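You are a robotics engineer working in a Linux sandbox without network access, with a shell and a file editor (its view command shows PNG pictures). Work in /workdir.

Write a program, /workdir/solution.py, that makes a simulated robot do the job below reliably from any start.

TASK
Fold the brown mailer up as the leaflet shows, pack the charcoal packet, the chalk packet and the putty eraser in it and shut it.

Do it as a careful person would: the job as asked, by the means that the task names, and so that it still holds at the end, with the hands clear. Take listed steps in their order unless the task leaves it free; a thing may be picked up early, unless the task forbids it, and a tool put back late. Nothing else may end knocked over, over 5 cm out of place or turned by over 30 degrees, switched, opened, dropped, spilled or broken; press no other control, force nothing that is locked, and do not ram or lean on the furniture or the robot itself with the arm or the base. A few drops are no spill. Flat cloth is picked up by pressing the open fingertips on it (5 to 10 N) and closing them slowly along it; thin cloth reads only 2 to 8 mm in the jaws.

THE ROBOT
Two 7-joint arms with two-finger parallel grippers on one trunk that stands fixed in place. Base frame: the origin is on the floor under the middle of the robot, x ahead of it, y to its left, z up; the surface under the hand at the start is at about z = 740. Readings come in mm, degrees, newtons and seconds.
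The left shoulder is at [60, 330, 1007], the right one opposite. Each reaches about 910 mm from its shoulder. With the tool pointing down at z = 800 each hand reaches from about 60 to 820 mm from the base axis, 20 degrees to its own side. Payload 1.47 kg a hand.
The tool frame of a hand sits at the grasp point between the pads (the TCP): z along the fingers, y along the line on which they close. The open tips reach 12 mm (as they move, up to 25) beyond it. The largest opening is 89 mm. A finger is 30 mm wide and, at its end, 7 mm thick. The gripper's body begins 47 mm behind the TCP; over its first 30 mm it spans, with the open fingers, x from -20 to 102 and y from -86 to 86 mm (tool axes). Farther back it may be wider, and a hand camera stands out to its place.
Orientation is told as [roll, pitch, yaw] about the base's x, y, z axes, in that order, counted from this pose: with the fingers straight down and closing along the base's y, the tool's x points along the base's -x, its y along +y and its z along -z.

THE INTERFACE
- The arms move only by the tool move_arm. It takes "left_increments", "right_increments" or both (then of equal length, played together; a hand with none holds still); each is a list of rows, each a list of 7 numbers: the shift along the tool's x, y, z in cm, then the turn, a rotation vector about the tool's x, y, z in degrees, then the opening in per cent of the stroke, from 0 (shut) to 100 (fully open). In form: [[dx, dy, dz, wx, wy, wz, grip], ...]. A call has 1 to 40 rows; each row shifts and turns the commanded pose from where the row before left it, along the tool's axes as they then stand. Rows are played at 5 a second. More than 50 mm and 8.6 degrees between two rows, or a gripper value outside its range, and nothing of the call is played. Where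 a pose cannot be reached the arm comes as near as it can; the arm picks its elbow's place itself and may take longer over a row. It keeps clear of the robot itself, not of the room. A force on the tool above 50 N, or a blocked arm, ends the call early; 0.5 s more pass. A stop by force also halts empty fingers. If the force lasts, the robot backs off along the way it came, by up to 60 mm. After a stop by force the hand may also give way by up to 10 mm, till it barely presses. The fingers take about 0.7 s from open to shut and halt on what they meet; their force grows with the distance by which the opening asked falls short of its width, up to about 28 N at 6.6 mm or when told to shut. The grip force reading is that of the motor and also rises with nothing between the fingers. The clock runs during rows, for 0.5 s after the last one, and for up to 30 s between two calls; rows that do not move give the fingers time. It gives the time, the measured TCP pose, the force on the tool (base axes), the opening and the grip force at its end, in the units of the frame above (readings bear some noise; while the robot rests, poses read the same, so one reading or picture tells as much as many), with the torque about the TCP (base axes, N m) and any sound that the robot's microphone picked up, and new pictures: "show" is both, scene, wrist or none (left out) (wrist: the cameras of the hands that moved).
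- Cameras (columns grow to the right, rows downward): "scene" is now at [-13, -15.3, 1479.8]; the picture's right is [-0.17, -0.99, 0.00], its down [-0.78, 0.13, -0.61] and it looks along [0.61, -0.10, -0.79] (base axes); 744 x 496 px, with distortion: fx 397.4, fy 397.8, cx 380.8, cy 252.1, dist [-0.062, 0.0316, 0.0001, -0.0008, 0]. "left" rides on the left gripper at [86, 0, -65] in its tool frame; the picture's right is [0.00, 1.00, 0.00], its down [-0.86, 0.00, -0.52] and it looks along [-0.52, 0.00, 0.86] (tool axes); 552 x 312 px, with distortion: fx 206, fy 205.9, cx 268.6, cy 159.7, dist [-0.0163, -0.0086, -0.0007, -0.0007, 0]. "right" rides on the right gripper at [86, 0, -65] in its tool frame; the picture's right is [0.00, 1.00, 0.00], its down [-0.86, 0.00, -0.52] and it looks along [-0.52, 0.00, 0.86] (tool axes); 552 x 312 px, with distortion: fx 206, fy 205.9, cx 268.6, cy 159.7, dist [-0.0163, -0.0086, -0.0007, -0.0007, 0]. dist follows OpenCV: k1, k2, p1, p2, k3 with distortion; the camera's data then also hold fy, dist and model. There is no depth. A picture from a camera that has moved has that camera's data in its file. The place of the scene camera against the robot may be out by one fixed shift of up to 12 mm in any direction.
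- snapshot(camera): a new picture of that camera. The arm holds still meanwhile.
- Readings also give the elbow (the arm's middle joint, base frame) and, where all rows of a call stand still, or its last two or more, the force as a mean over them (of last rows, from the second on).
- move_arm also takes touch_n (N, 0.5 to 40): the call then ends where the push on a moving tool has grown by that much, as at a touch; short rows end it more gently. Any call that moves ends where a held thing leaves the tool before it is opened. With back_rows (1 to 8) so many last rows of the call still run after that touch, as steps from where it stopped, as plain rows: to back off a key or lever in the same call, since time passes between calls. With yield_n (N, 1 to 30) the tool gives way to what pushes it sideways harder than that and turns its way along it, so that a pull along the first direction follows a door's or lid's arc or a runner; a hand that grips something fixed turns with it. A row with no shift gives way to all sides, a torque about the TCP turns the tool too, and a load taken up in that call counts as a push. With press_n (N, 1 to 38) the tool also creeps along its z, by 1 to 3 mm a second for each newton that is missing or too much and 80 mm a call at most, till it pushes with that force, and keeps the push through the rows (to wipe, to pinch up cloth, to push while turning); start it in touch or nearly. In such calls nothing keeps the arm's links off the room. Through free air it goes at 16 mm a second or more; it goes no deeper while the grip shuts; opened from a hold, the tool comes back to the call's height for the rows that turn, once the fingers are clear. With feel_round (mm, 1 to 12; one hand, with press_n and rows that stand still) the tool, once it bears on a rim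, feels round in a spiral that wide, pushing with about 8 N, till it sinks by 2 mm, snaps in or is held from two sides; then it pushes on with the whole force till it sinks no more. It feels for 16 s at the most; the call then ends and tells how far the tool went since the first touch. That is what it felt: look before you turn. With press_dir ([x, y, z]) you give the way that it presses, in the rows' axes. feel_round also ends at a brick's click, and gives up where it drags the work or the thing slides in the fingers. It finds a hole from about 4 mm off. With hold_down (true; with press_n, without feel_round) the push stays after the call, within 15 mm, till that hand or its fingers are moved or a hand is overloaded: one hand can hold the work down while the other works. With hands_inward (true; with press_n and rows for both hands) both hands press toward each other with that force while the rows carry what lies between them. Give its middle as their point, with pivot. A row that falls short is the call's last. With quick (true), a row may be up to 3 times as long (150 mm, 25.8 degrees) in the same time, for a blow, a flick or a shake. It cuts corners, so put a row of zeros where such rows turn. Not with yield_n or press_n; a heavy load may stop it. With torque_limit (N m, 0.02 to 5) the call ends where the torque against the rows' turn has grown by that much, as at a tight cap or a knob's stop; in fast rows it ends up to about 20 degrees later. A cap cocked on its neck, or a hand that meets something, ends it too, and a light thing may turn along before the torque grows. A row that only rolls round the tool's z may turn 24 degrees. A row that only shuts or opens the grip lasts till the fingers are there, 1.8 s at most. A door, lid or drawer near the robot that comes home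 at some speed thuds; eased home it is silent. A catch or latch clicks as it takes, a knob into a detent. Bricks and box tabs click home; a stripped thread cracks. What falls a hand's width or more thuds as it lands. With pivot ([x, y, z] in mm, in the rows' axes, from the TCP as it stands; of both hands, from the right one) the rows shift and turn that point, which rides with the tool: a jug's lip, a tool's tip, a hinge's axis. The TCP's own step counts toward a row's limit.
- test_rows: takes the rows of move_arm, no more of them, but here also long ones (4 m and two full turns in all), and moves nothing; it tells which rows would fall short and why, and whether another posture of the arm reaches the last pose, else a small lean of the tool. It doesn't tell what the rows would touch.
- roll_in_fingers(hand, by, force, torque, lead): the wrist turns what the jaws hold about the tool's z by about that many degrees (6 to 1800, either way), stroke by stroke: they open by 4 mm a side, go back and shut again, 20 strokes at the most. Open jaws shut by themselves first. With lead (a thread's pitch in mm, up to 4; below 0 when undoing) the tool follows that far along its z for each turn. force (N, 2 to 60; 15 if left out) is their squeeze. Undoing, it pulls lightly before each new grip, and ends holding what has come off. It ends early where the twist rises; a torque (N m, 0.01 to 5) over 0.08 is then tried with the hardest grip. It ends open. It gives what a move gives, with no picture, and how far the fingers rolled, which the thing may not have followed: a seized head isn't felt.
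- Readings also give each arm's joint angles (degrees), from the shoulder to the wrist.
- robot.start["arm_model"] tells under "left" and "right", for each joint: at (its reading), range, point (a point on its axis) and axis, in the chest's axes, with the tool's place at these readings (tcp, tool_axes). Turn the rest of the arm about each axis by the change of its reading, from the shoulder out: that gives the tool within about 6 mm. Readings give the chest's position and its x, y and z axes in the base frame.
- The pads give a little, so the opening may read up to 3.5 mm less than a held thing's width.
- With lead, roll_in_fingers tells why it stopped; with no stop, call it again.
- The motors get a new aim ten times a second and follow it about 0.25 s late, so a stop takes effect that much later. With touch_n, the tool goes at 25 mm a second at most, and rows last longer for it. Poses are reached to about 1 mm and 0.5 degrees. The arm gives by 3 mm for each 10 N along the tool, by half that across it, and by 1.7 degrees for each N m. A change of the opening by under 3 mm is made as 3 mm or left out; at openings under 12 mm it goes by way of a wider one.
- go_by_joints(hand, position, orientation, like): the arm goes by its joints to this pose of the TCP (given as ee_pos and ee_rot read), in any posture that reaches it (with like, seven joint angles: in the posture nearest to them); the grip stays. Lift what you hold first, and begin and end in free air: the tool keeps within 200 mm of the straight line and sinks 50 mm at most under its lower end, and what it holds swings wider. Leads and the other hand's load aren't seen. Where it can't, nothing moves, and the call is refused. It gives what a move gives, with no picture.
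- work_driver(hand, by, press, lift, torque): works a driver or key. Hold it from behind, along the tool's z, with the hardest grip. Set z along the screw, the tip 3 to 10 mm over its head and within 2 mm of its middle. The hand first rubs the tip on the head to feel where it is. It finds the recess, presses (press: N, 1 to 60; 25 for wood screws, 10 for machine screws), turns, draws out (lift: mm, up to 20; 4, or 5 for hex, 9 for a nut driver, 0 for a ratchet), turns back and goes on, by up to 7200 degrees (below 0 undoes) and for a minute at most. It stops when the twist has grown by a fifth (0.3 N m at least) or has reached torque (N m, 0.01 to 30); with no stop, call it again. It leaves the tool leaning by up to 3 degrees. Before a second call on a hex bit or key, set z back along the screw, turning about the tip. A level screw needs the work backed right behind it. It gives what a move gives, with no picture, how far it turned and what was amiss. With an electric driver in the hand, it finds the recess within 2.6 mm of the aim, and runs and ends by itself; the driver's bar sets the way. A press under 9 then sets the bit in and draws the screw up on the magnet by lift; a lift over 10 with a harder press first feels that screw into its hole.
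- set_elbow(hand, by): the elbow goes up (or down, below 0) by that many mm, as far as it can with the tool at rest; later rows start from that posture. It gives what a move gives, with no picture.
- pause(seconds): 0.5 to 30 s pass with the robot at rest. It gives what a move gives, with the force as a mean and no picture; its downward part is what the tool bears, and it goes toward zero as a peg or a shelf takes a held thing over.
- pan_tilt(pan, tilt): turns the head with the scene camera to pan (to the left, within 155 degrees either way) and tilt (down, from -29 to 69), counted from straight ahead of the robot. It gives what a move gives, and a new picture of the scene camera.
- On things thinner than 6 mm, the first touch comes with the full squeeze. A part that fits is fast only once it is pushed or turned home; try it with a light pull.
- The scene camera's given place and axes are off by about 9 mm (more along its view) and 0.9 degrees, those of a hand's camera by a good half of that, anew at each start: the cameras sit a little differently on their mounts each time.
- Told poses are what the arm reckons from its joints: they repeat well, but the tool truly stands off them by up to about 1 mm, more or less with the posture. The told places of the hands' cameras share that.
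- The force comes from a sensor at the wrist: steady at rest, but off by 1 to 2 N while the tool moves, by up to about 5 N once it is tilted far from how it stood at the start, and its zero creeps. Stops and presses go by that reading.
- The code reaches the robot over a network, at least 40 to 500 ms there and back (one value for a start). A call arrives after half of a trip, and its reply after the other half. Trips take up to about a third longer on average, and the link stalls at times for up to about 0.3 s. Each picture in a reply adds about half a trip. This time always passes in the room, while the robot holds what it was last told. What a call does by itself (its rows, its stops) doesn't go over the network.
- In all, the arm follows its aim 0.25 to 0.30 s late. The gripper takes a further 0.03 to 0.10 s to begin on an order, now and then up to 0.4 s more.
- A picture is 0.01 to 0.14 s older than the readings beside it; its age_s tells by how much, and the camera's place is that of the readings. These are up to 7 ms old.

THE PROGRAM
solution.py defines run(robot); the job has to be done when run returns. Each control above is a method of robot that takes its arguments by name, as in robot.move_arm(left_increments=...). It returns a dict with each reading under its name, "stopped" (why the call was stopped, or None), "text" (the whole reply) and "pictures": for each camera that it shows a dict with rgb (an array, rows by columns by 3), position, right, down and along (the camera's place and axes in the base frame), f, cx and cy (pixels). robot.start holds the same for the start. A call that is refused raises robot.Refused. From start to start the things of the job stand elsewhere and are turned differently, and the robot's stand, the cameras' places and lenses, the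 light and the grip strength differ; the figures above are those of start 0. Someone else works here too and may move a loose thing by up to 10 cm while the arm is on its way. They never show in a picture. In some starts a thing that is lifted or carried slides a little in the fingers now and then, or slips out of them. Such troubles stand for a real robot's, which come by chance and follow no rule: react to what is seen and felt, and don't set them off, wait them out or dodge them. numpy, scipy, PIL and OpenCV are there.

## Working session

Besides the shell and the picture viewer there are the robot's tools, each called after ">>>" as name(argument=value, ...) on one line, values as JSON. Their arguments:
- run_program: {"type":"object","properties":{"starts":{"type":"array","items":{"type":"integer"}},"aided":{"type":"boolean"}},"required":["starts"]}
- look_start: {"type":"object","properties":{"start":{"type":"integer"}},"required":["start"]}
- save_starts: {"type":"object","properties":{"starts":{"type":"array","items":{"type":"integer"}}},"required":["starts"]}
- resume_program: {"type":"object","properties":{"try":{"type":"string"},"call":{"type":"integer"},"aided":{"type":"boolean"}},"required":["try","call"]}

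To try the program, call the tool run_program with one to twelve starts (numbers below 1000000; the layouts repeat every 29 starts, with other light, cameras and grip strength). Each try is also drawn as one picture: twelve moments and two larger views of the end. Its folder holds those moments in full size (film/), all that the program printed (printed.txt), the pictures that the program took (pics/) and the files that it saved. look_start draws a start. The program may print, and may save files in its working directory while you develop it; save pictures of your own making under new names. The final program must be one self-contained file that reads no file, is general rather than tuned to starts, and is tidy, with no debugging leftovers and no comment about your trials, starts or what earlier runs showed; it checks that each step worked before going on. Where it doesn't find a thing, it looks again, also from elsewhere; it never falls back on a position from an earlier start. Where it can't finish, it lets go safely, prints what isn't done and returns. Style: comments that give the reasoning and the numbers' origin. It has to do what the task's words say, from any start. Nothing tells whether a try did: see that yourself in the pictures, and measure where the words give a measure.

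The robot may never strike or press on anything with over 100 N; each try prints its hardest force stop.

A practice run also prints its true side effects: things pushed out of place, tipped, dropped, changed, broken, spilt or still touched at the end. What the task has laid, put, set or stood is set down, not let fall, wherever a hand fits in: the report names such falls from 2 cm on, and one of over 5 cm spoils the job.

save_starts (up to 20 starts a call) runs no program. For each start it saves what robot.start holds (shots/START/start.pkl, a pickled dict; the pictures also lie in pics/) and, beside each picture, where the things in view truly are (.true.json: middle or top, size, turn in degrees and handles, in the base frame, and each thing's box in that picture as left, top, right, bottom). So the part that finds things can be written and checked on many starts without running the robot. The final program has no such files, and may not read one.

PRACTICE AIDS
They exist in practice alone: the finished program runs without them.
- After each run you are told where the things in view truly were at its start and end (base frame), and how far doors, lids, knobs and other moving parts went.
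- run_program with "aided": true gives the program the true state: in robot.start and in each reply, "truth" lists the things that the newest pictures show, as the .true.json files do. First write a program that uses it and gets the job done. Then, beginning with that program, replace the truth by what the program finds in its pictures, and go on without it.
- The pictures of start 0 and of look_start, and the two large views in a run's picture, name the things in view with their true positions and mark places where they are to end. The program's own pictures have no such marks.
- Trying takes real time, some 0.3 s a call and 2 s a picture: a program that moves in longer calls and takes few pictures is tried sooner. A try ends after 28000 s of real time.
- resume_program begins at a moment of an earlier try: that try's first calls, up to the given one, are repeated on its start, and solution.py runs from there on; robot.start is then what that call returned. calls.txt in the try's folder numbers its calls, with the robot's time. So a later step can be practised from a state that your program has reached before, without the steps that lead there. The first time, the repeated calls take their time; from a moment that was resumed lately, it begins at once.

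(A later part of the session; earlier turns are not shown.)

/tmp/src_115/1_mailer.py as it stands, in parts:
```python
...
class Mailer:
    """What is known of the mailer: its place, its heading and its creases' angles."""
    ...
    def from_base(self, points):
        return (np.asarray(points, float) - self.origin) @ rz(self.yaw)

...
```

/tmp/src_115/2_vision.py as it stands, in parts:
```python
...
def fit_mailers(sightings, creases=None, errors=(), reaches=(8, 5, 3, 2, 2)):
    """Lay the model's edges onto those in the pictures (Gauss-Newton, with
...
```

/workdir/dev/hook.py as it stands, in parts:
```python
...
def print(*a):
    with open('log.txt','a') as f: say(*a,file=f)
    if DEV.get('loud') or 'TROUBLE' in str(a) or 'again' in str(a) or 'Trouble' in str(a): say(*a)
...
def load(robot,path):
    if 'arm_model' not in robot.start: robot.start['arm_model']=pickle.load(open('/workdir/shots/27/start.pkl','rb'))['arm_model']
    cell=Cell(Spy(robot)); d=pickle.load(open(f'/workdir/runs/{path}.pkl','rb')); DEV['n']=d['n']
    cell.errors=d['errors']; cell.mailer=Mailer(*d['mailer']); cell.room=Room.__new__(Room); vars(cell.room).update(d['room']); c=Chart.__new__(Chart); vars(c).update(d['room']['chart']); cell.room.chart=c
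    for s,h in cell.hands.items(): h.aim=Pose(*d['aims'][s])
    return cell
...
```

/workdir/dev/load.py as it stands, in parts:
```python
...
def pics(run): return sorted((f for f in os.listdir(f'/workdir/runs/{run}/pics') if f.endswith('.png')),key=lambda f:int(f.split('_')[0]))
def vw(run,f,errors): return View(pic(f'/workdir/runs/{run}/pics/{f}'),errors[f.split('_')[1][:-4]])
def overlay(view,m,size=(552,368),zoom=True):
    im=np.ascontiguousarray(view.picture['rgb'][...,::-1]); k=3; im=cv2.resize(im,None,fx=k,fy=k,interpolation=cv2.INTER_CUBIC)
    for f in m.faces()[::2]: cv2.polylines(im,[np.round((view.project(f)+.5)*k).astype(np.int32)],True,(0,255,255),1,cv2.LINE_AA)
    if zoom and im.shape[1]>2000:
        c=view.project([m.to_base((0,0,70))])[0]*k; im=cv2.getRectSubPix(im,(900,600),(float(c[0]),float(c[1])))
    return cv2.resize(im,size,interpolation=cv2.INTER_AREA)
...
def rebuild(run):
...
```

```bash
cd /workdir; cat > /tmp/a.py <<'E'
exec(open('/workdir/dev/load.py').read())
run='115_start4193'
print([p for p in pics(run) if 150<int(p.split('_')[0])<215])
E
python3 /tmp/a.py; ls runs/115_start4193/pics | sed -n 1,12p
```

```text
['151_right.png', '152_left.png', '157_scene.png', '158_right.png', '159_left.png', '164_scene.png', '165_right.png', '166_left.png', '174_scene.png', '175_right.png', '176_left.png', '184_scene.png', '185_right.png', '186_left.png', '193_scene.png', '194_right.png', '195_left.png', '199_scene.png', '200_right.png', '201_left.png', '208_scene.png', '209_right.png', '210_left.png']
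000_left.json
000_left.png
000_right.json
000_right.png
000_scene.json
000_scene.png
004_scene.json
004_scene.png
005_scene.json
005_scene.png
009_right.json
009_right.png
```

```bash
cd /workdir; cat src/1_mailer.py src/2_vision.py
```

```text
# ----------------------------------------------------------------- the mailer

CARD = 3.0        # thickness of the card; the creases run in its middle plane
HALF_DEPTH = 51.5  # from the middle of the base to the front and back creases

Panel = namedtuple('Panel', 'parent hinge axis outline')


def rectangle(u0, u1, v0, v1):
    return [(u0, v0), (u1, v0), (u1, v1), (u0, v1)]


def cut_pattern():
    """The flat blank, measured in hand-camera pictures. Panels that come in
    pairs are named (name, side). A crease's angle is 0 when flat, 90 when folded."""
    panels = {
        'base': Panel(None, None, None, rectangle(-93.2, 93.2, -51.5, 51.5)),
        'front': Panel('base', (0, -51.5), (-1, 0, 0), rectangle(-89.9, 89.9, -124.3, -51.5)),
        'back': Panel('base', (0, 51.5), (1, 0, 0), rectangle(-89.9, 89.9, 51.5, 124.5)),
        'lid': Panel('back', (0, 124.5), (1, 0, 0), rectangle(-82, 82, 124.5, 224)),
        'tuck': Panel('lid', (0, 224), (1, 0, 0),
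                      [(-78, 224), (78, 224), (78, 276), (64, 291), (-64, 291), (-78, 276)])}
    ear = [(89.9, 54.8), (138, 54.8), (138, 107), (114, 122.6), (89.9, 122.6)]
    wing = [(82, 128.8), (103, 132.7), (118, 141), (133, 154), (147, 171), (147, 196), (82, 217)]
    for side in (RIGHT, LEFT):
        for name, parent, hinge, outline in (
                ('back ear', 'back', 89.9, ear),
                ('front ear', 'front', 89.9, [(u, -v) for u, v in ear]),
                ('wing', 'lid', 82, wing),
                ('outer', 'base', 93.2, rectangle(93.2, 166.3, -53.2, 53.2)),
                ('top', ('outer', side), 166.3, rectangle(166.3, 173, -49.7, 49.7)),
                ('inner', ('top', side), 173,
                 [(173, -49.7), (243.6, -46), (243.6, 46), (173, 49.7)])):
            panels[name, side] = Panel(parent, (side * hinge, 0), (0, -side, 0),
                                       [(side * u, v) for u, v in outline])
    return panels


PANELS = cut_pattern()


def panel_frames(angles):
    """For each panel, the turn and shift from the flat blank to where it is folded."""
    frames = {'base': (np.eye(3), np.zeros(3))}
    for name, panel in PANELS.items():
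        if panel.parent:
            rot, shift = frames[panel.parent]
            if angles.get(name):
                fold = turn(panel.axis, angles[name])
                hinge = np.array([*panel.hinge, CARD / 2])
                rot, shift = rot @ fold, shift + rot @ (hinge - fold @ hinge)
            frames[name] = rot, shift
    return frames


def on(angles, name, u, v, w=0.):
    """Where the point (u, v, w) of the flat blank gets to with that panel.
    w = 0 is the face that lay on the table, the outside of the box."""
    rot, shift = panel_frames(angles)[name]
    return rot @ (u, v, w) + shift


class Mailer:
    """What is known of the mailer: its place, its heading and its creases' angles."""

    def __init__(self, origin, yaw, angles=None):
        self.origin, self.yaw = np.array(origin, float), yaw
        self.angles = dict(angles or {})

    def copy(self):
        return Mailer(self.origin, self.yaw, self.angles)

    def to_base(self, points):
        return self.origin + np.asarray(points, float) @ rz(self.yaw).T

    def from_base(self, points):
        return (np.asarray(points, float) - self.origin) @ rz(self.yaw)

    def frames(self):
        """The panels' turns and shifts into the robot's base frame, stacked."""
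        rots, shifts = zip(*panel_frames(self.angles).values())
        return rz(self.yaw) @ np.array(rots), self.to_base(shifts)

    def faces(self):
        """The corners of both faces of every panel, in the base frame."""
        return [np.array([(u, v, w) for u, v in panel.outline]) @ rot.T + shift
                for panel, rot, shift in zip(PANELS.values(), *self.frames())
                for w in (0, CARD)]


def edge_samples():
    """Points every 7 mm along the panels' edges: panel number, place, direction."""
    numbers, places, directions = [], [], []
    for number, panel in enumerate(PANELS.values()):
        corners = np.array([(u, v, 0.) for u, v in panel.outline])
        for a, b in zip(corners, np.roll(corners, -1, 0)):
            length = np.linalg.norm(b - a)
            # Corners are blurred in a picture, so the last 5 mm are left out.
            for along in np.arange(5, length - 4.9, 7):
                numbers.append(number)
                places.append(a + (b - a) * along / length)
                directions.append((b - a) / length)
    return np.array(numbers), np.array(places), np.array(directions)


EDGE_PANEL, EDGE_PLACE, EDGE_DIRECTION = edge_samples()


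def edge_points(mailer, which, places):
    rots, shifts = mailer.frames()
    return np.einsum('nij,nj->ni', rots[EDGE_PANEL[which]], places) + shifts[EDGE_PANEL[which]]


# --------------------------------------------------------------------- seeing

def sample(image, points):
    """The image between its pixels, at an array of (column, row)."""
    grid = np.asarray(points, np.float32).reshape(len(points), -1, 2)
    values = cv2.remap(np.asarray(image, np.float32), grid, None, cv2.INTER_LINEAR)
    return values.reshape(np.shape(points)[:-1] + np.shape(image)[2:])


def fill(shape, polygons):
    mask = np.zeros(shape, np.uint8)
    for polygon in polygons:
        cv2.fillPoly(mask, [np.round(np.clip(polygon, -3e3, 3e3) * 16).astype(np.int32)], 1, shift=4)
    return mask


def disc(radius):
    return cv2.getStructuringElement(cv2.MORPH_ELLIPSE, (2 * radius + 1,) * 2)


class View:
    """One picture, with its pixels sorted into card, table and anything else.

    Colour is judged by log(R/G) and log(B/G), which a shadow leaves alone, and
    counted from the table's green in the same picture, which takes out the
    camera's colour cast. Card then lies near (0.35, -0.15), and whatever is
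    white, grey or black near (0.17, 0.11)."""

    def __init__(self, picture, error):
        self.picture = picture
        self.error = error  # of the camera's mount: shift (mm), turn (degrees), in its own axes
        self.axes = np.array([picture['right'], picture['down'], picture['along']], float).T
        self.rgb = cv2.GaussianBlur(np.asarray(picture['rgb'], np.float32), (0, 0), 0.7) + 4
        red, blue = (np.log(self.rgb[..., i] / self.rgb[..., 1]) for i in (0, 2))
        greenness = np.clip(-0.1 - red - blue, 0, 0.2) * (red < 0.05)
        counts, reds, blues = np.histogram2d(red.ravel(), blue.ravel(), 60, [(-.5, .1), (-.4, .2)],
                                             weights=greenness.ravel())
        i, j = np.unravel_index(cv2.GaussianBlur(counts, (0, 0), 2.5).argmax(), counts.shape)
        self.red, self.blue = red - reds[i:i + 2].mean(), blue - blues[j:j + 2].mean()
        self.table = (np.abs(self.red + 0.02) < 0.12) & (np.abs(self.blue + 0.03) < 0.11)
        self.card = (self.red > 0.24) & (self.red < 0.62) & (self.blue < -0.03)

    def camera(self):
        return (self.picture['position'] + self.axes @ self.error[:3],
                self.axes @ Rotation.from_rotvec(self.error[3:], degrees=True).as_matrix())

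    def project(self, points):
        position, axes = self.camera()
        local = (np.asarray(points, float) - position) @ axes
        # Far outside the picture the lens formula would fold back into it.
        x, y = (np.clip(local[..., i] / np.maximum(local[..., 2], 1), -1.6, 1.6) for i in (0, 1))
        p = self.picture
        k1, k2, p1, p2, k3 = p.get('dist', (0,) * 5)
        r2 = x * x + y * y
        radial = 1 + r2 * (k1 + r2 * (k2 + r2 * k3))
        x, y = (x * radial + 2 * p1 * x * y + p2 * (r2 + 2 * x * x),
                y * radial + 2 * p2 * x * y + p1 * (r2 + 2 * y * y))
        return np.stack([p['f'] * x + p['cx'], p.get('fy', p['f']) * y + p['cy']], -1)

    def silhouette(self, mailer):
        return fill(self.card.shape, [self.project(face) for face in mailer.faces()])

    def cast(self, points, z):
        """Where the camera's rays through the points meet the level z."""
        position, _ = self.camera()
        rays = np.asarray(points, float) - position
        return position + rays * ((z - position[2]) / np.minimum(rays[..., 2:], -1e-3))

    def ground(self, z):
        """Where each pixel's ray meets the level z, with the lens's distortion left out."""
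        position, axes = self.camera()
        p = self.picture
        rows, columns = np.indices(self.card.shape)
        rays = np.stack(np.broadcast_arrays(columns - p['cx'], rows - p['cy'], p['f']), -1)
        return self.cast(position + rays @ axes.T, z)


class Chart:
    """A level grid to look at pictures from above: rows run along x, columns along y."""

    def __init__(self, middle, half_size, pitch):
        self.corner, self.pitch = np.array(middle[:2]) - half_size, pitch
        x, y = (self.corner[i] + np.arange(0, 2 * half_size[i], pitch) for i in (0, 1))
        self.points = np.stack(np.broadcast_arrays(x[:, None], y[None, :], middle[2]), -1)

    def warp(self, view, image):
        return sample(image, view.project(self.points))

    def cells(self, points):
        return ((np.asarray(points)[..., :2] - self.corner) / self.pitch)[..., ::-1]

    def place(self, cells):
        return self.corner + np.asarray(cells)[..., ::-1] * self.pitch


def search_mailer(view, guess, radius, turns):
    """The place and heading, to a few mm, at which the mailer's silhouette
    covers most card and is ringed by most table."""
    span = 340  # the blank ends 300 mm from the middle of its base
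    whole = Chart(guess.origin, np.full(2, span + radius), 4)
    stamp = Chart(guess.origin, np.full(2, span), 4)
    evidence = whole.warp(view, view.card * 1. - view.table)
    best, best_score = None, -np.inf
    for angle in turns:
        trial = Mailer(guess.origin, guess.yaw + angle, guess.angles)
        inside = fill(stamp.points.shape[:2],
                      [stamp.cells(view.cast(face, guess.origin[2])) for face in trial.faces()])
        pattern = 2. * inside - cv2.dilate(inside, disc(5))
        scores = cv2.matchTemplate(evidence, pattern.astype(np.float32), cv2.TM_CCORR)
        _, score, _, cell = cv2.minMaxLoc(scores)
        if score > best_score:
            trial.origin[:2] = whole.place(cell) + span
            best, best_score = trial, score
    return best


def match_edges(view, mailer, reach):
    """Pair the model's silhouette edges with steps from card to table, up to
    reach pixels away. Gives the samples' numbers, their places on the blank,
    the edges' normals in the picture and how far along these the steps lie.
    Close to a camera, where the model's own faults look large, the last two are scaled down."""
    which = np.arange(len(EDGE_PANEL))
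    low, high, ahead = (view.project(edge_points(mailer, which, EDGE_PLACE + extra))
                        for extra in (0, UP * CARD, EDGE_DIRECTION))
    normal = (ahead - low) @ [[0, 1], [-1, 0]]
    normal /= np.linalg.norm(normal, axis=1, keepdims=True) + 1e-9
    mask = view.silhouette(mailer)
    normal[sample(mask, low + 3 * normal) > sample(mask, low - 3 * normal)] *= -1
    # Of the two rims of a cut edge, the outer one makes the silhouette.
    upper = ((high - low) * normal).sum(1) > 0
    pixel = np.where(upper[:, None], high, low)

    def across(image, offsets):
        return sample(image, pixel[:, None] + normal[:, None] * np.array(offsets)[:, None])

    clear = (across(mask, (1.7, 3, 4.5)).max(1) < 0.5) & (across(mask, (-1.5, -3)).min(1) > 0.5)
    offsets = np.arange(-reach - 3, reach + 3.1, 0.5)
    card, table, red = (across(image, offsets) for image in (view.card, view.table, view.red))
    # A step has card 2.5 to 3 px before it, table as far behind it, and passes
    # the colour half way between the two in its middle.
    n = len(offsets) - 12
    half = (red[:, :n] + red[:, 12:]) / 2
    before, after = red[:, 6:n + 6] - half, red[:, 7:n + 7] - half
    step = ((card[:, :n] + card[:, 1:n + 1] > 1) & (table[:, 11:n + 11] + table[:, 12:] > 1)
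            & (before >= 0) & (after < 0))
    found = offsets[6:n + 6] + 0.5 * before / np.maximum(before - after, 1e-6)
    nearest = np.where(step, np.abs(found), np.inf).argmin(1)
    keep = clear & step.any(1)
    distance = (pixel * normal).sum(1) + found[which, nearest]
    places = EDGE_PLACE + upper[:, None] * UP * CARD
    scale = np.minimum(np.linalg.norm(edge_points(mailer, which, places) - view.camera()[0], axis=1) / 280, 1)
    return which[keep], places[keep], (normal * scale[:, None])[keep], (distance * scale)[keep]


Fit = namedtuple('Fit', 'mailers count spread sigma')


def fit_mailers(sightings, creases=None, errors=(), reaches=(8, 5, 3, 2, 2)):
    """Lay the model's edges onto those in the pictures (Gauss-Newton, with
    outliers weighted down).

    sightings: (mailer, its views) for each place at which it was seen.
    creases: the angles to fit as well, each with how unsure it is.
    errors: camera errors to fit as well (in place), each with how unsure it is.
    Gives the fitted mailers, the number of edge points that agree, their spread
    in pixels, and how unsure the first mailer's x, y, yaw and creases remain."""
    creases = creases or {}
    mailers = [mailer.copy() for mailer, _ in sightings]
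    unknowns = []  # (container, key, uncertainty)
    for mailer in mailers:
        unknowns += [(mailer.origin, 0, 15), (mailer.origin, 1, 15), (vars(mailer), 'yaw', 6)]
        for name, unsure in creases.items():
            mailer.angles.setdefault(name, 0)
            unknowns.append((mailer.angles, name, unsure))
    unknowns += [(error, i, unsure[i // 3]) for error, unsure in errors for i in range(6)]
    prior = np.array([where[key] for where, key, _ in unknowns], float)
    stiffness = np.array([unsure for _, _, unsure in unknowns], float) ** -2

    def misses():
        return np.concatenate([
            (view.project(edge_points(mailer, which, places)) * normal).sum(1) - distance
            for mailer, view, (which, places, normal, distance) in pairs])

    for reach in reaches:
        pairs = [(mailer, view, match_edges(view, mailer, reach))
                 for mailer, (_, views) in zip(mailers, sightings) for view in views]
        miss = misses()
        slopes = np.empty((len(miss), len(unknowns)))
        for i, (where, key, _) in enumerate(unknowns):
            where[key] += 0.05
            slopes[:, i] = (misses() - miss) / 0.05
            where[key] -= 0.05
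        drift = np.array([where[key] for where, key, _ in unknowns]) - prior
        change = np.zeros(len(unknowns))
        for scale in np.geomspace(reach, 0.7, 6):
            # Neighbouring points err alike, so each counts as good to 1 px only.
            weights = 1 / (1 + ((miss + slopes @ change) / scale) ** 2)
            system = slopes.T * weights @ slopes + np.diag(stiffness)
            change = -np.linalg.solve(system, slopes.T @ (weights * miss) + stiffness * drift)
        for (where, key, _), amount in zip(unknowns, change):
            where[key] += amount
    left = np.abs(miss + slopes @ change)
    sigma = dict(zip(['x', 'y', 'yaw', *creases], np.sqrt(np.diag(np.linalg.inv(system)))))
    return Fit(mailers, int((left < 1.2).sum()), np.median(left) if len(left) else np.inf, sigma)
```

```bash
cd /workdir; cat > /tmp/a.py <<'E'
exec(open('/workdir/dev/load.py').read())
run='115_start4193'
P=pics(run)
trip=[p for p in P if 'scene' in p]
print([(i,p) for i,p in enumerate(trip)])
E
python3 /tmp/a.py; grep -n "snapshot" runs/115_start4193/calls.txt | awk -F: '{print $2}' | awk '{printf "%s ",$1}'; python3 -c "
import json;d=json.load(open('/workdir/runs/115_start4193/pics/157_scene.json'));print(d.keys())"
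```

```text
[(0, '000_scene.png'), (1, '004_scene.png'), (2, '005_scene.png'), (3, '011_scene.png'), (4, '017_scene.png'), (5, '024_scene.png'), (6, '034_scene.png'), (7, '042_scene.png'), (8, '050_scene.png'), (9, '066_scene.png'), (10, '079_scene.png'), (11, '093_scene.png'), (12, '103_scene.png'), (13, '106_scene.png'), (14, '122_scene.png'), (15, '133_scene.png'), (16, '136_scene.png'), (17, '150_scene.png'), (18, '157_scene.png'), (19, '164_scene.png'), (20, '174_scene.png'), (21, '184_scene.png'), (22, '193_scene.png'), (23, '199_scene.png'), (24, '208_scene.png'), (25, '218_scene.png'), (26, '226_scene.png'), (27, '232_scene.png'), (28, '238_scene.png'), (29, '243_scene.png'), (30, '248_scene.png'), (31, '253_scene.png'), (32, '266_scene.png'), (33, '274_scene.png'), (34, '281_scene.png'), (35, '286_scene.png'), (36, '291_scene.png'), (37, '296_scene.png'), (38, '301_scene.png'), (39, '314_scene.png'), (40, '322_scene.png'), (41, '328_scene.png'), (42, '333_scene.png'), (43, '338_scene.png'), (44, '343_scene.png'), (45, '348_scene.png')]
4 7 8 9 12 13 14 17 18 19 27 28 29 34 35 36 41 42 43 54 55 56 65 66 67 77 78 79 85 86 87 88 89 90 103 104 105 112 113 114 115 116 117 128 129 130 135 136 137 142 143 144 152 153 154 162 163 164 170 171 172 176 177 178 184 185 186 194 195 196 202 203 204 208 209 210 214 215 216 219 220 221 224 225 226 229 230 231 242 243 244 250 251 252 257 258 259 262 263 264 267 268 269 272 273 274 277 278 279 290 291 292 298 299 300 304 305 306 309 310 311 314 315 316 319 320 321 324 325 326 dict_keys(['position', 'right', 'down', 'along', 'f', 'cx', 'cy', 'fy', 'dist', 'model', 'age_s'])
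```

```bash
cd /workdir; cat > /tmp/a.py <<'E'
exec(open('/workdir/dev/load.py').read())
run='115_start4193'
rows=[]
for n in (184,193,199,208,218,226):
    s=cv2.imread(f'runs/{run}/pics/{n}_scene.png'); r=cv2.imread(f'runs/{run}/pics/{n+1}_right.png'); l=cv2.imread(f'runs/{run}/pics/{n+2}_left.png')
    s=cv2.resize(s[110:290,170:490],(552,312),interpolation=cv2.INTER_CUBIC)
    im=np.hstack([s,r,l]); cv2.putText(im,str(n),(5,20),0,.7,(0,255,255),2); rows.append(im)
cv2.imwrite('/tmp/v.png',np.vstack(rows))
E
python3 /tmp/a.py
```

```text
(no output)
```

View /tmp/v.png

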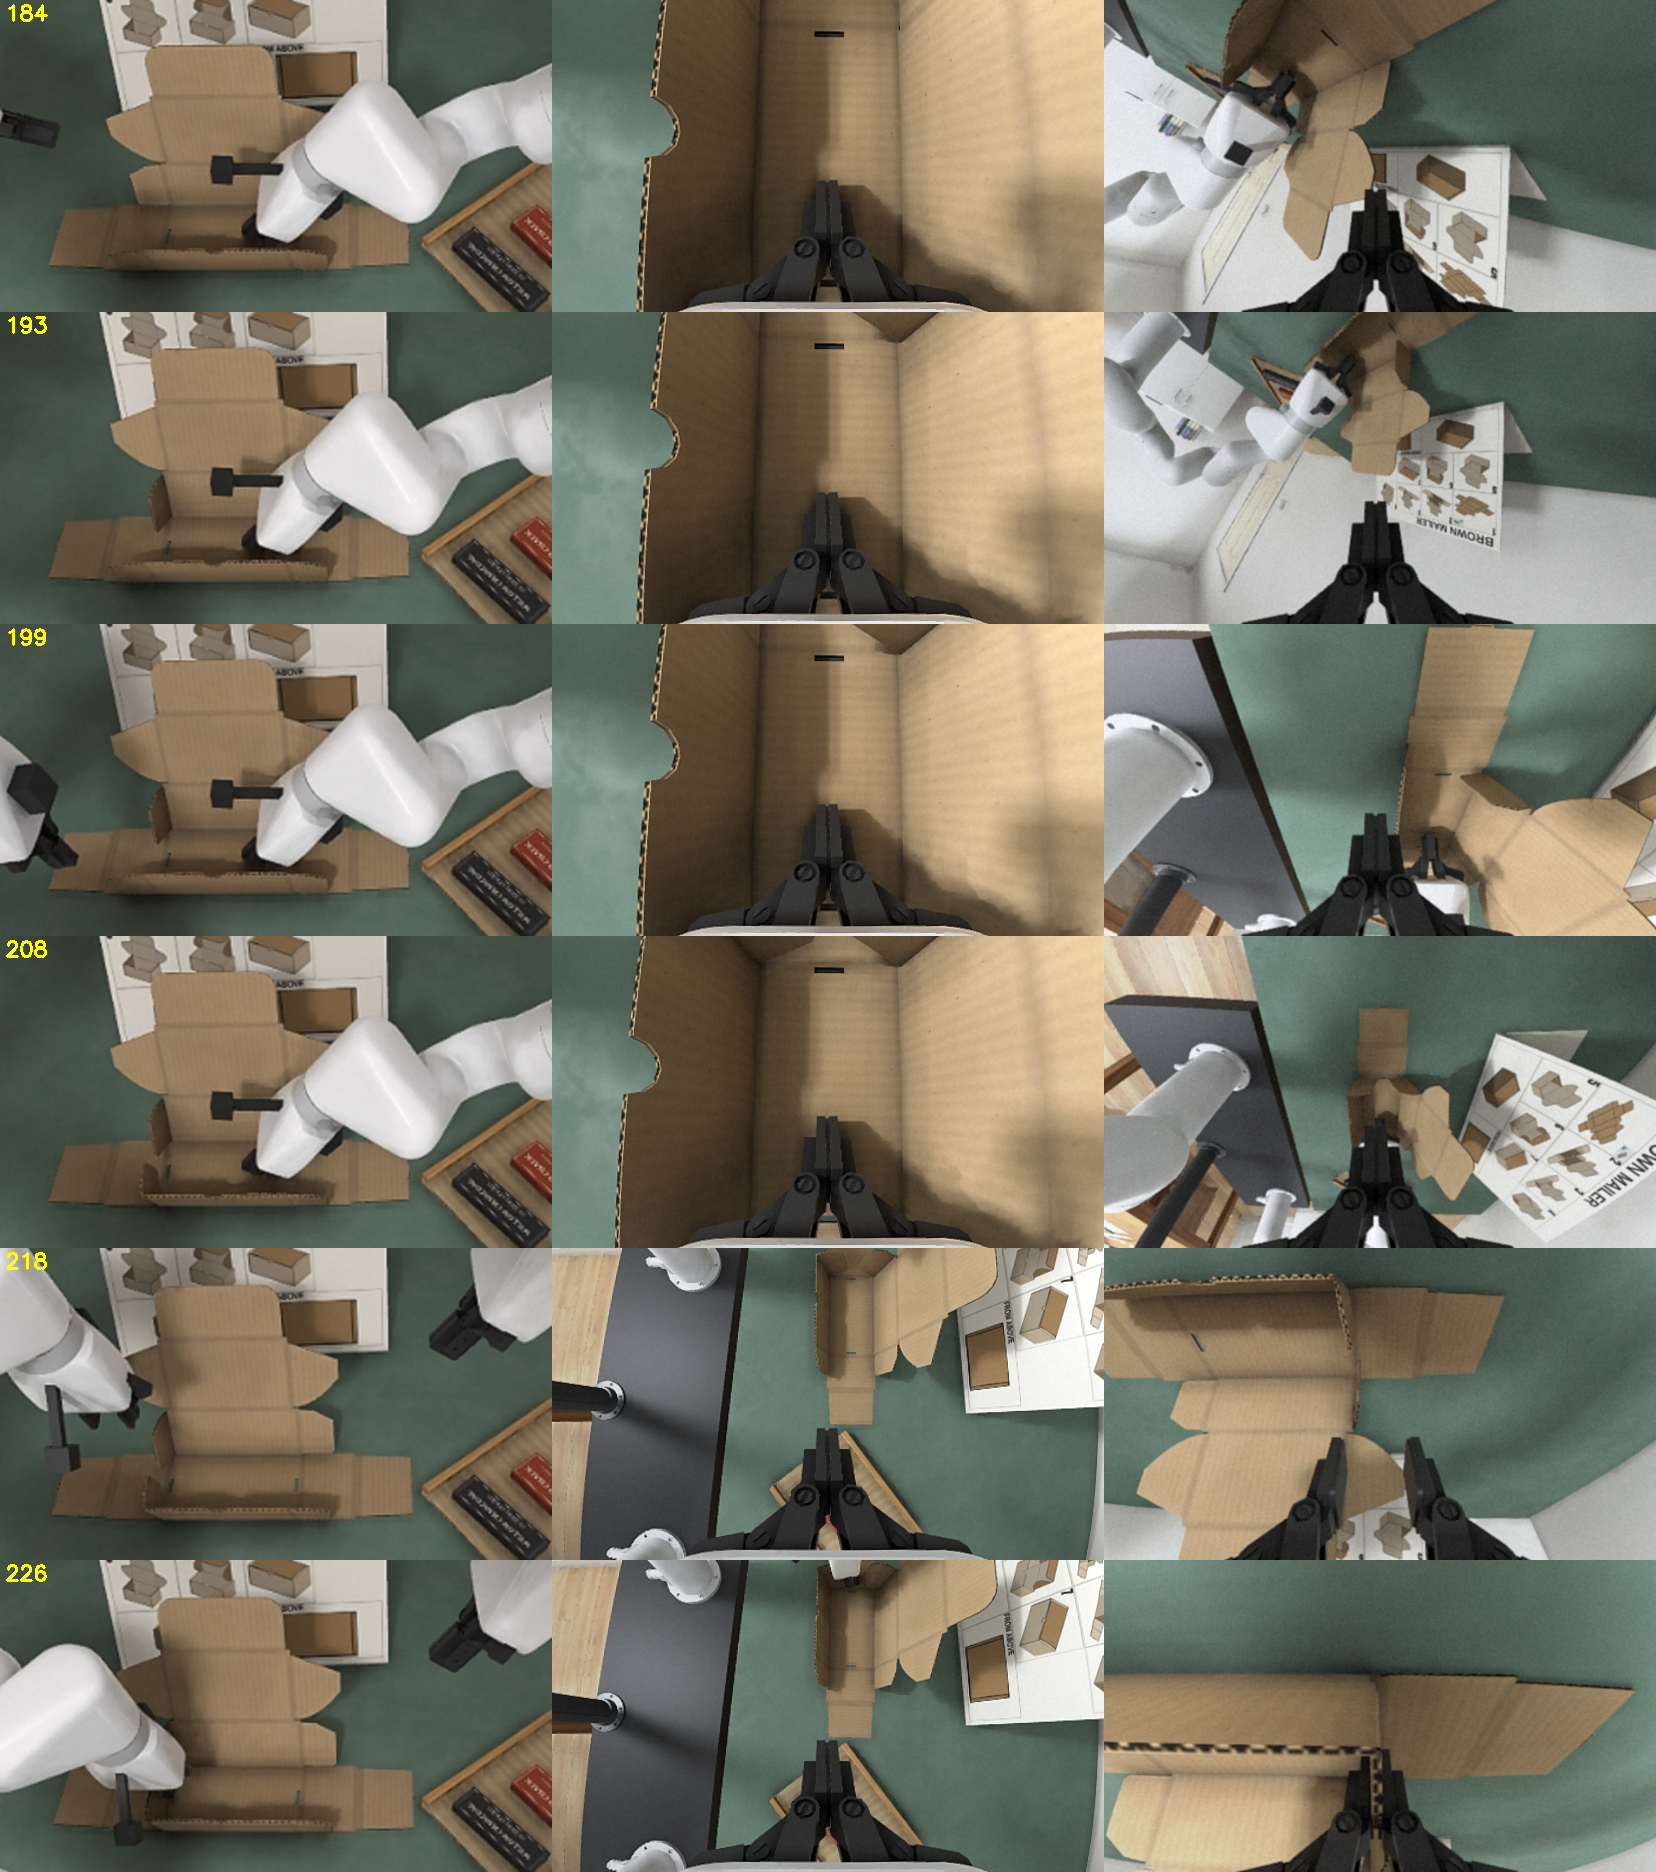

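```bash
cd /workdir; cat > /tmp/a.py <<'E'
exec(open('/workdir/dev/load.py').read())
run='115_start4193'
cell=rebuild(run); E=cell.errors
m=Mailer((422,239,cell.mailer.origin[2]),-87,{'front':70,'back':70,('back ear',-1):82,('front ear',-1):82})
print(cell.mailer.origin, E)
rows=[]
for n in (218,226,232,238,243,248,253,266,274,281,286,301,314,322,328,348):
    V=[vw(run,f'{n+i}_{c}.png',E) for i,c in enumerate(('scene','right','left'))]
    f=fit_mailers([(m,V)],{'front':6,'back':6}); m=f.mailers[0]
    p=V[2].picture; tcp=p['position']-0
    print(n,m.origin,round(m.yaw,1),{k:round(v,1) for k,v in m.angles.items() if k in('front','back')},f.count,round(f.spread,2),'cam',m.from_base(p['position']))
    if n in (226,232,238,253,266,274):
        rows.append(np.hstack([overlay(V[0],m,(468,312)),overlay(V[1],m,(552,312),False),overlay(V[2],m,(552,312),False)]))
cv2.imwrite('/tmp/v.png',np.vstack(rows))
E
python3 /tmp/a.py
```

```text
[324.  180.7 740. ] {'scene': array([-10.6,  -1. ,   5.7,  -0.3,  -0.2,   0.4]), 'right': array([-3. ,  2.7, -9.7, -0.4, -0.2, -0.3]), 'left': array([-0.8, -0.3, -6.4,  0.3, -0.1, -0.1])}
218 [431.1 239.2 740. ] -85.3 {'front': np.float64(70.1), 'back': np.float64(66.7)} 393 0.31 cam [-115.4 -103.7  215.9]
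226 [432.5 237.1 740. ] -86.2 {'front': np.float64(69.9), 'back': np.float64(67.0)} 316 0.33 cam [ -90.2 -107.6   91.8]
232 [427.5 237.2 740. ] -86.0 {'front': np.float64(68.3), 'back': np.float64(69.2)} 283 0.31 cam [ -89.9 -102.    76.8]
238 [427.5 237.1 740. ] -86.0 {'front': np.float64(59.9), 'back': np.float64(69.3)} 330 0.25 cam [ -89.6 -100.9   75.1]
243 [427.4 237.  740. ] -85.9 {'front': np.float64(59.8), 'back': np.float64(69.3)} 321 0.21 cam [ -90.2 -101.4   74.9]
248 [427.3 237.1 740. ] -85.9 {'front': np.float64(60.0), 'back': np.float64(69.2)} 323 0.22 cam [ -90.1 -101.5   74.9]
253 [427.3 237.  740. ] -85.9 {'front': np.float64(59.7), 'back': np.float64(69.3)} 324 0.23 cam [ -90.  -101.    75.1]
266 [426.9 237.8 740. ] -86.1 {'front': np.float64(59.9), 'back': np.float64(69.1)} 377 0.24 cam [-108.7 -105.7  215.9]
274 [426.6 236.7 740. ] -86.1 {'front': np.float64(60.0), 'back': np.float64(68.9)} 335 0.22 cam [ -90.9 -104.9   90.9]
281 [425.3 237.  740. ] -85.9 {'front': np.float64(60.0), 'back': np.float64(69.0)} 335 0.26 cam [ -90.6 -100.5   79.4]
286 [425.4 237.  740. ] -85.9 {'front': np.float64(60.1), 'back': np.float64(69.0)} 335 0.27 cam [ -90.4 -100.7   79.3]
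301 [424.8 237.4 740. ] -85.9 {'front': np.float64(59.7), 'back': np.float64(69.2)} 315 0.24 cam [ -90.1 -100.8   79.5]
314 [424.4 237.9 740. ] -85.8 {'front': np.float64(59.9), 'back': np.float64(69.1)} 370 0.25 cam [-110.4 -105.   215.1]
322 [424.8 237.2 740. ] -86.9 {'front': np.float64(60.2), 'back': np.float64(70.3)} 355 0.24 cam [ -89.9 -106.7   90.2]
328 [423.1 237.4 740. ] -86.7 {'front': np.float64(60.2), 'back': np.float64(70.2)} 323 0.23 cam [ -89.8 -102.4   79.3]
348 [422.3 237.7 740. ] -86.7 {'front': np.float64(60.3), 'back': np.float64(70.2)} 341 0.23 cam [ -89.7 -102.3   78.9]
```

View /tmp/v.png

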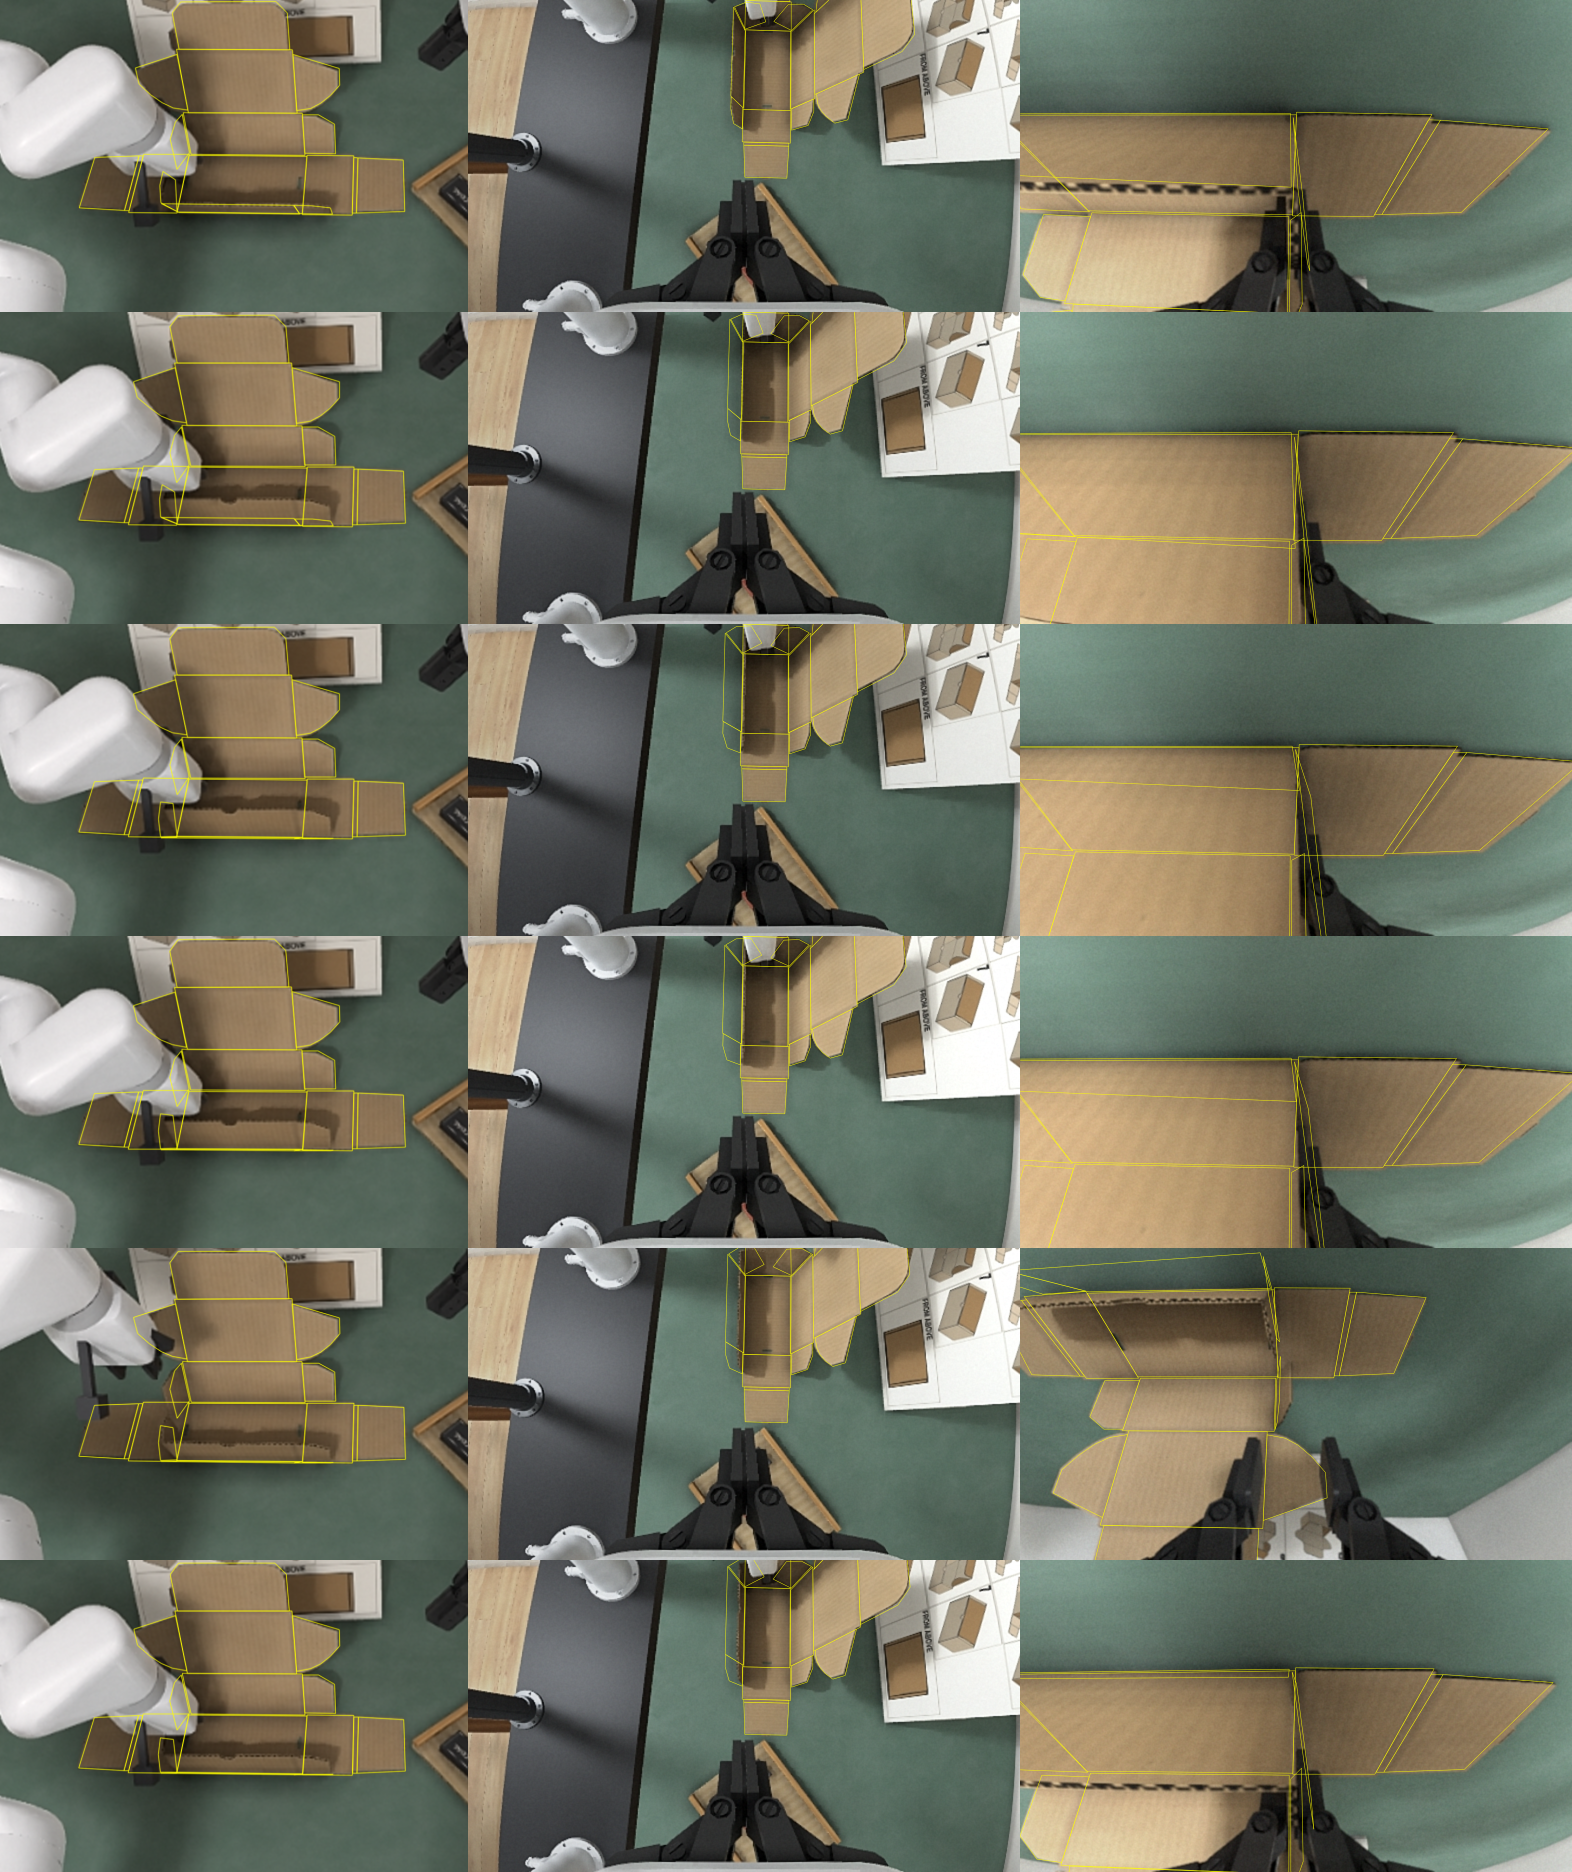

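```bash
cd /workdir; for d in runs/114_start* runs/113_start* runs/109_start* runs/107_start* runs/106_start* runs/104_start* runs/103_start*; do [ -f $d/log.txt ] && { echo $d; grep -A6 "== ears done" $d/log.txt | grep look | head -4 | cut -c1-150; }; done 2>/dev/null | head -120; ls runs | sed 's/_.*//' | sort -n | uniq -c | tail -30 | tr '\n' ';'
```

```text
runs/114_start1353
[193] look n378 s0.33  | B68 F70 Lbe79 Lfe82 d[0.5 0.1] 0.3
[201] look n302 s0.33  | B68 F70 Lbe83 Lfe83 d[-0.7  0.2] -0.3
[207] look n291 s0.38  | B79 F82 Lbe88 Lfe87 d[-0.5  0.2] 0.0
[214] look n302 s0.33  | B84 F87 Lbe89 Lfe89 d[-0.2  0.2] 0.3
runs/114_start2111
[193] look n432 s0.30  | B68 F70 Lbe79 Lfe82 d[0.7 0.4] 0.2
[201] look n342 s0.29  | B68 F70 Lbe83 Lfe83 d[-0.4  0.1] -0.2
[207] look n326 s0.28  | B79 F83 Lbe88 Lfe88 d[-0.3 -0. ] 0.2
runs/114_start2141
[194] look n391 s0.29  | B67 F69 Lbe81 Lfe83 d[-0.7 -0.8] -0.2
[202] look n322 s0.29  | B66 F69 Lbe85 Lfe84 d[-1.8 -0.5] -0.1
[208] look n316 s0.29  | B77 F84 Lbe88 Lfe88 d[-1.5 -0.5] 0.1
runs/114_start2182
[185] look n384 s0.31  | B68 F69 Lbe79 Lfe82 d[0.7 1.2] -0.1
[193] look n287 s0.33  | B68 F69 Lbe83 Lfe83 d[0.8 0.6] -0.1
[199] look n281 s0.32  | B79 F82 Lbe88 Lfe88 d[0.3 0.3] -0.3
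[206] look n297 s0.35  | B83 F86 Lbe89 Lfe89 d[0.3 0.3] -0.4
runs/114_start2225
[192] look n393 s0.37  | B70 F70 Lbe79 Lfe81 d[0.3 0.3] 0.2
[200] look n346 s0.33  | B69 F70 Lbe85 Lfe85 d[-0.4  0. ] 0.4
[206] look n347 s0.30  | B81 F84 Lbe89 Lfe89 d[-0.5  0.1] 0.3
[212] look n282 s0.26  | B81 F84 Lbe89 Lfe89 d[-0.2 -0.2] 0.2
runs/114_start3089
[193] look n384 s0.35  | B70 F70 Lbe78 Lfe81 d[2.3 1.3] 0.4
[201] look n320 s0.38  | B69 F70 Lbe83 Lfe83 d[0.9 1.1] 0.1
[207] look n304 s0.38  | B79 F83 Lbe87 Lfe87 d[1.2 0.8] -0.1
runs/114_start3109
[192] look n403 s0.34  | B67 F70 Lbe81 Lfe82 d[-0.8 -0.6] 0.4
[200] look n305 s0.32  | B67 F70 Lbe84 Lfe83 d[-2.2 -0.7] 0.4
[206] look n313 s0.33  | B76 F82 Lbe87 Lfe87 d[-1.5 -1.1] 0.5
runs/114_start3236
[194] look n371 s0.41  | B69 F69 Lbe80 Lfe82 d[ 0.9 -0.1] 0.0
[202] look n295 s0.32  | B68 F68 Lbe85 Lfe85 d[-0.9  0.2] 0.2
[208] look n290 s0.33  | B78 F81 Lbe88 Lfe88 d[-0.8 -0.3] -0.1
runs/114_start3273
[192] look n374 s0.33  | B67 F68 Lbe80 Lfe82 d[1.5 0.3] 0.2
[200] look n317 s0.38  | B67 F68 Lbe84 Lfe83 d[-0.6 -0.4] 0.2
[206] look n306 s0.30  | B77 F83 Lbe88 Lfe88 d[-0.2  0.3] 0.5
runs/109_start2225
runs/107_start1078
[193] look n363 s0.31  | B67 F71 Lbe81 Lfe82 d[ 0.7 -0.5] -0.0
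[201] look n297 s0.35  | B66 F71 Lbe85 Lfe85 d[-0.8 -0. ] 0.4
[207] look n313 s0.24  | B79 F85 Lbe89 Lfe88 d[-1.  -0.2] 0.6
[213] look n319 s0.25  | B82 F88 Lbe89 Lfe89 d[-0.9 -0.2] 0.2
runs/107_start1108
[193] look n384 s0.35  | B70 F70 Lbe79 Lfe82 d[0.6 0.1] -0.1
[201] look n298 s0.32  | B70 F70 Lbe86 Lfe85 d[-0.5  0.3] -0.1
[207] look n305 s0.27  | B81 F84 Lbe88 Lfe88 d[-0.7  0.3] -0.1
[213] look n255 s0.31  | B81 F84 Lbe90 Lfe90 d[-0.6  0.3] -0.0
runs/107_start1353
[194] look n378 s0.31  | B68 F70 Lbe80 Lfe81 d[0.7 0.1] -0.1
[202] look n295 s0.34  | B68 F70 Lbe84 Lfe84 d[-0.5  0.5] 0.4
[208] look n284 s0.37  | B79 F83 Lbe88 Lfe87 d[-0.3  0.1] 0.1
[215] look n297 s0.34  | B83 F87 Lbe89 Lfe88 d[-0.4 -0.2] 0.3
runs/104_start21
[192] look n413 s0.28  | B67 F71 Lbe81 Lfe82 d[ 0.8 -1. ] -0.3
[203] look n325 s0.31  | B78 F84 Lbe88 Lfe88 d[ 0.9 -1.2] -0.1
[209] look n404 s0.22  | B84 F89 Lbe89 Lfe89 d[ 0.9 -0.6] 0.2
runs/104_start28
[194] look n409 s0.29  | B68 F70 Lbe81 Lfe82 d[ 0.7 -0.4] -0.3
[205] look n319 s0.31  | B79 F84 Lbe88 Lfe88 d[-0.1 -1. ] -0.3
[211] look n323 s0.31  | B82 F86 Lbe88 Lfe88 d[-0.  -0.6] -0.2
runs/104_start316
[192] look n360 s0.30  | B69 F71 Lbe80 Lfe82 d[ 0.3 -0.4] 0.2
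[203] look n342 s0.37  | B80 F84 Lbe88 Lfe87 d[ 0.4 -0.5] 0.4
[210] look n389 s0.30  | B82 F86 Lbe89 Lfe88 d[-0.1 -0.6] 0.3
runs/104_start36
[186] look n372 s0.33  | B69 F70 Lbe80 Lfe82 d[0.3 0.5] 0.2
[197] look n322 s0.31  | B79 F82 Lbe88 Lfe88 d[-0.8  1. ] 0.4
[203] look n328 s0.28  | B83 F87 Lbe88 Lfe89 d[-0.8  0.6] 0.1
runs/104_start616
[187] look n352 s0.44  | B67 F69 Lbe79 Lfe83 d[ 1.  -0.7] 0.7
[198] look n297 s0.32  | B77 F82 Lbe88 Lfe88 d[-0.  -0.2] 0.5
[207] look n303 s0.33  | B82 F87 Lbe90 Lfe90 d[-0.1 -0.2] 0.5
runs/104_start654
[186] look n399 s0.31  | B69 F70 Lbe80 Lfe82 d[-0.1  0.1] 0.4
[197] look n325 s0.30  | B83 F86 Lbe89 Lfe89 d[-0.6 -0.4] 0.4
[204] look n282 s0.32  | B83 F86 Lbe89 Lfe89 d[-0.5 -0.3] 0.2
runs/104_start7
[187] look n379 s0.33  | B65 F70 Lbe80 Lfe82 d[-0.2 -1. ] -0.5
[198] look n300 s0.30  | B75 F82 Lbe86 Lfe86 d[-0.6 -0.9] -0.1
[205] look n303 s0.31  | B81 F87 Lbe89 Lfe89 d[-0.7 -1.1] -0.1
runs/104_start86
[191] look n336 s0.39  | B67 F70 Lbe80 Lfe81 d[ 0.3 -0. ] -0.1
[202] look n246 s0.34  | B76 F81 Lbe84 Lfe84 d[-0.4 -0.3] -0.2
[208] look n264 s0.36  | B82 F88 Lbe87 Lfe87 d[0.5 0.1] 0.4
runs/103_start654
      1 086;      6 087;      1 088;     12 089;      1 090;      1 091;      1 092;      1 093;      1 094;      1 095;      1 096;      1 097;      1 098;      6 099;      1 100;      1 101;      1 102;      1 103;      8 104;     12 105;      1 106;      3 107;     12 108;      1 109;     12 110;      1 111;      1 112;      1 113;      9 114;     12 115;
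```

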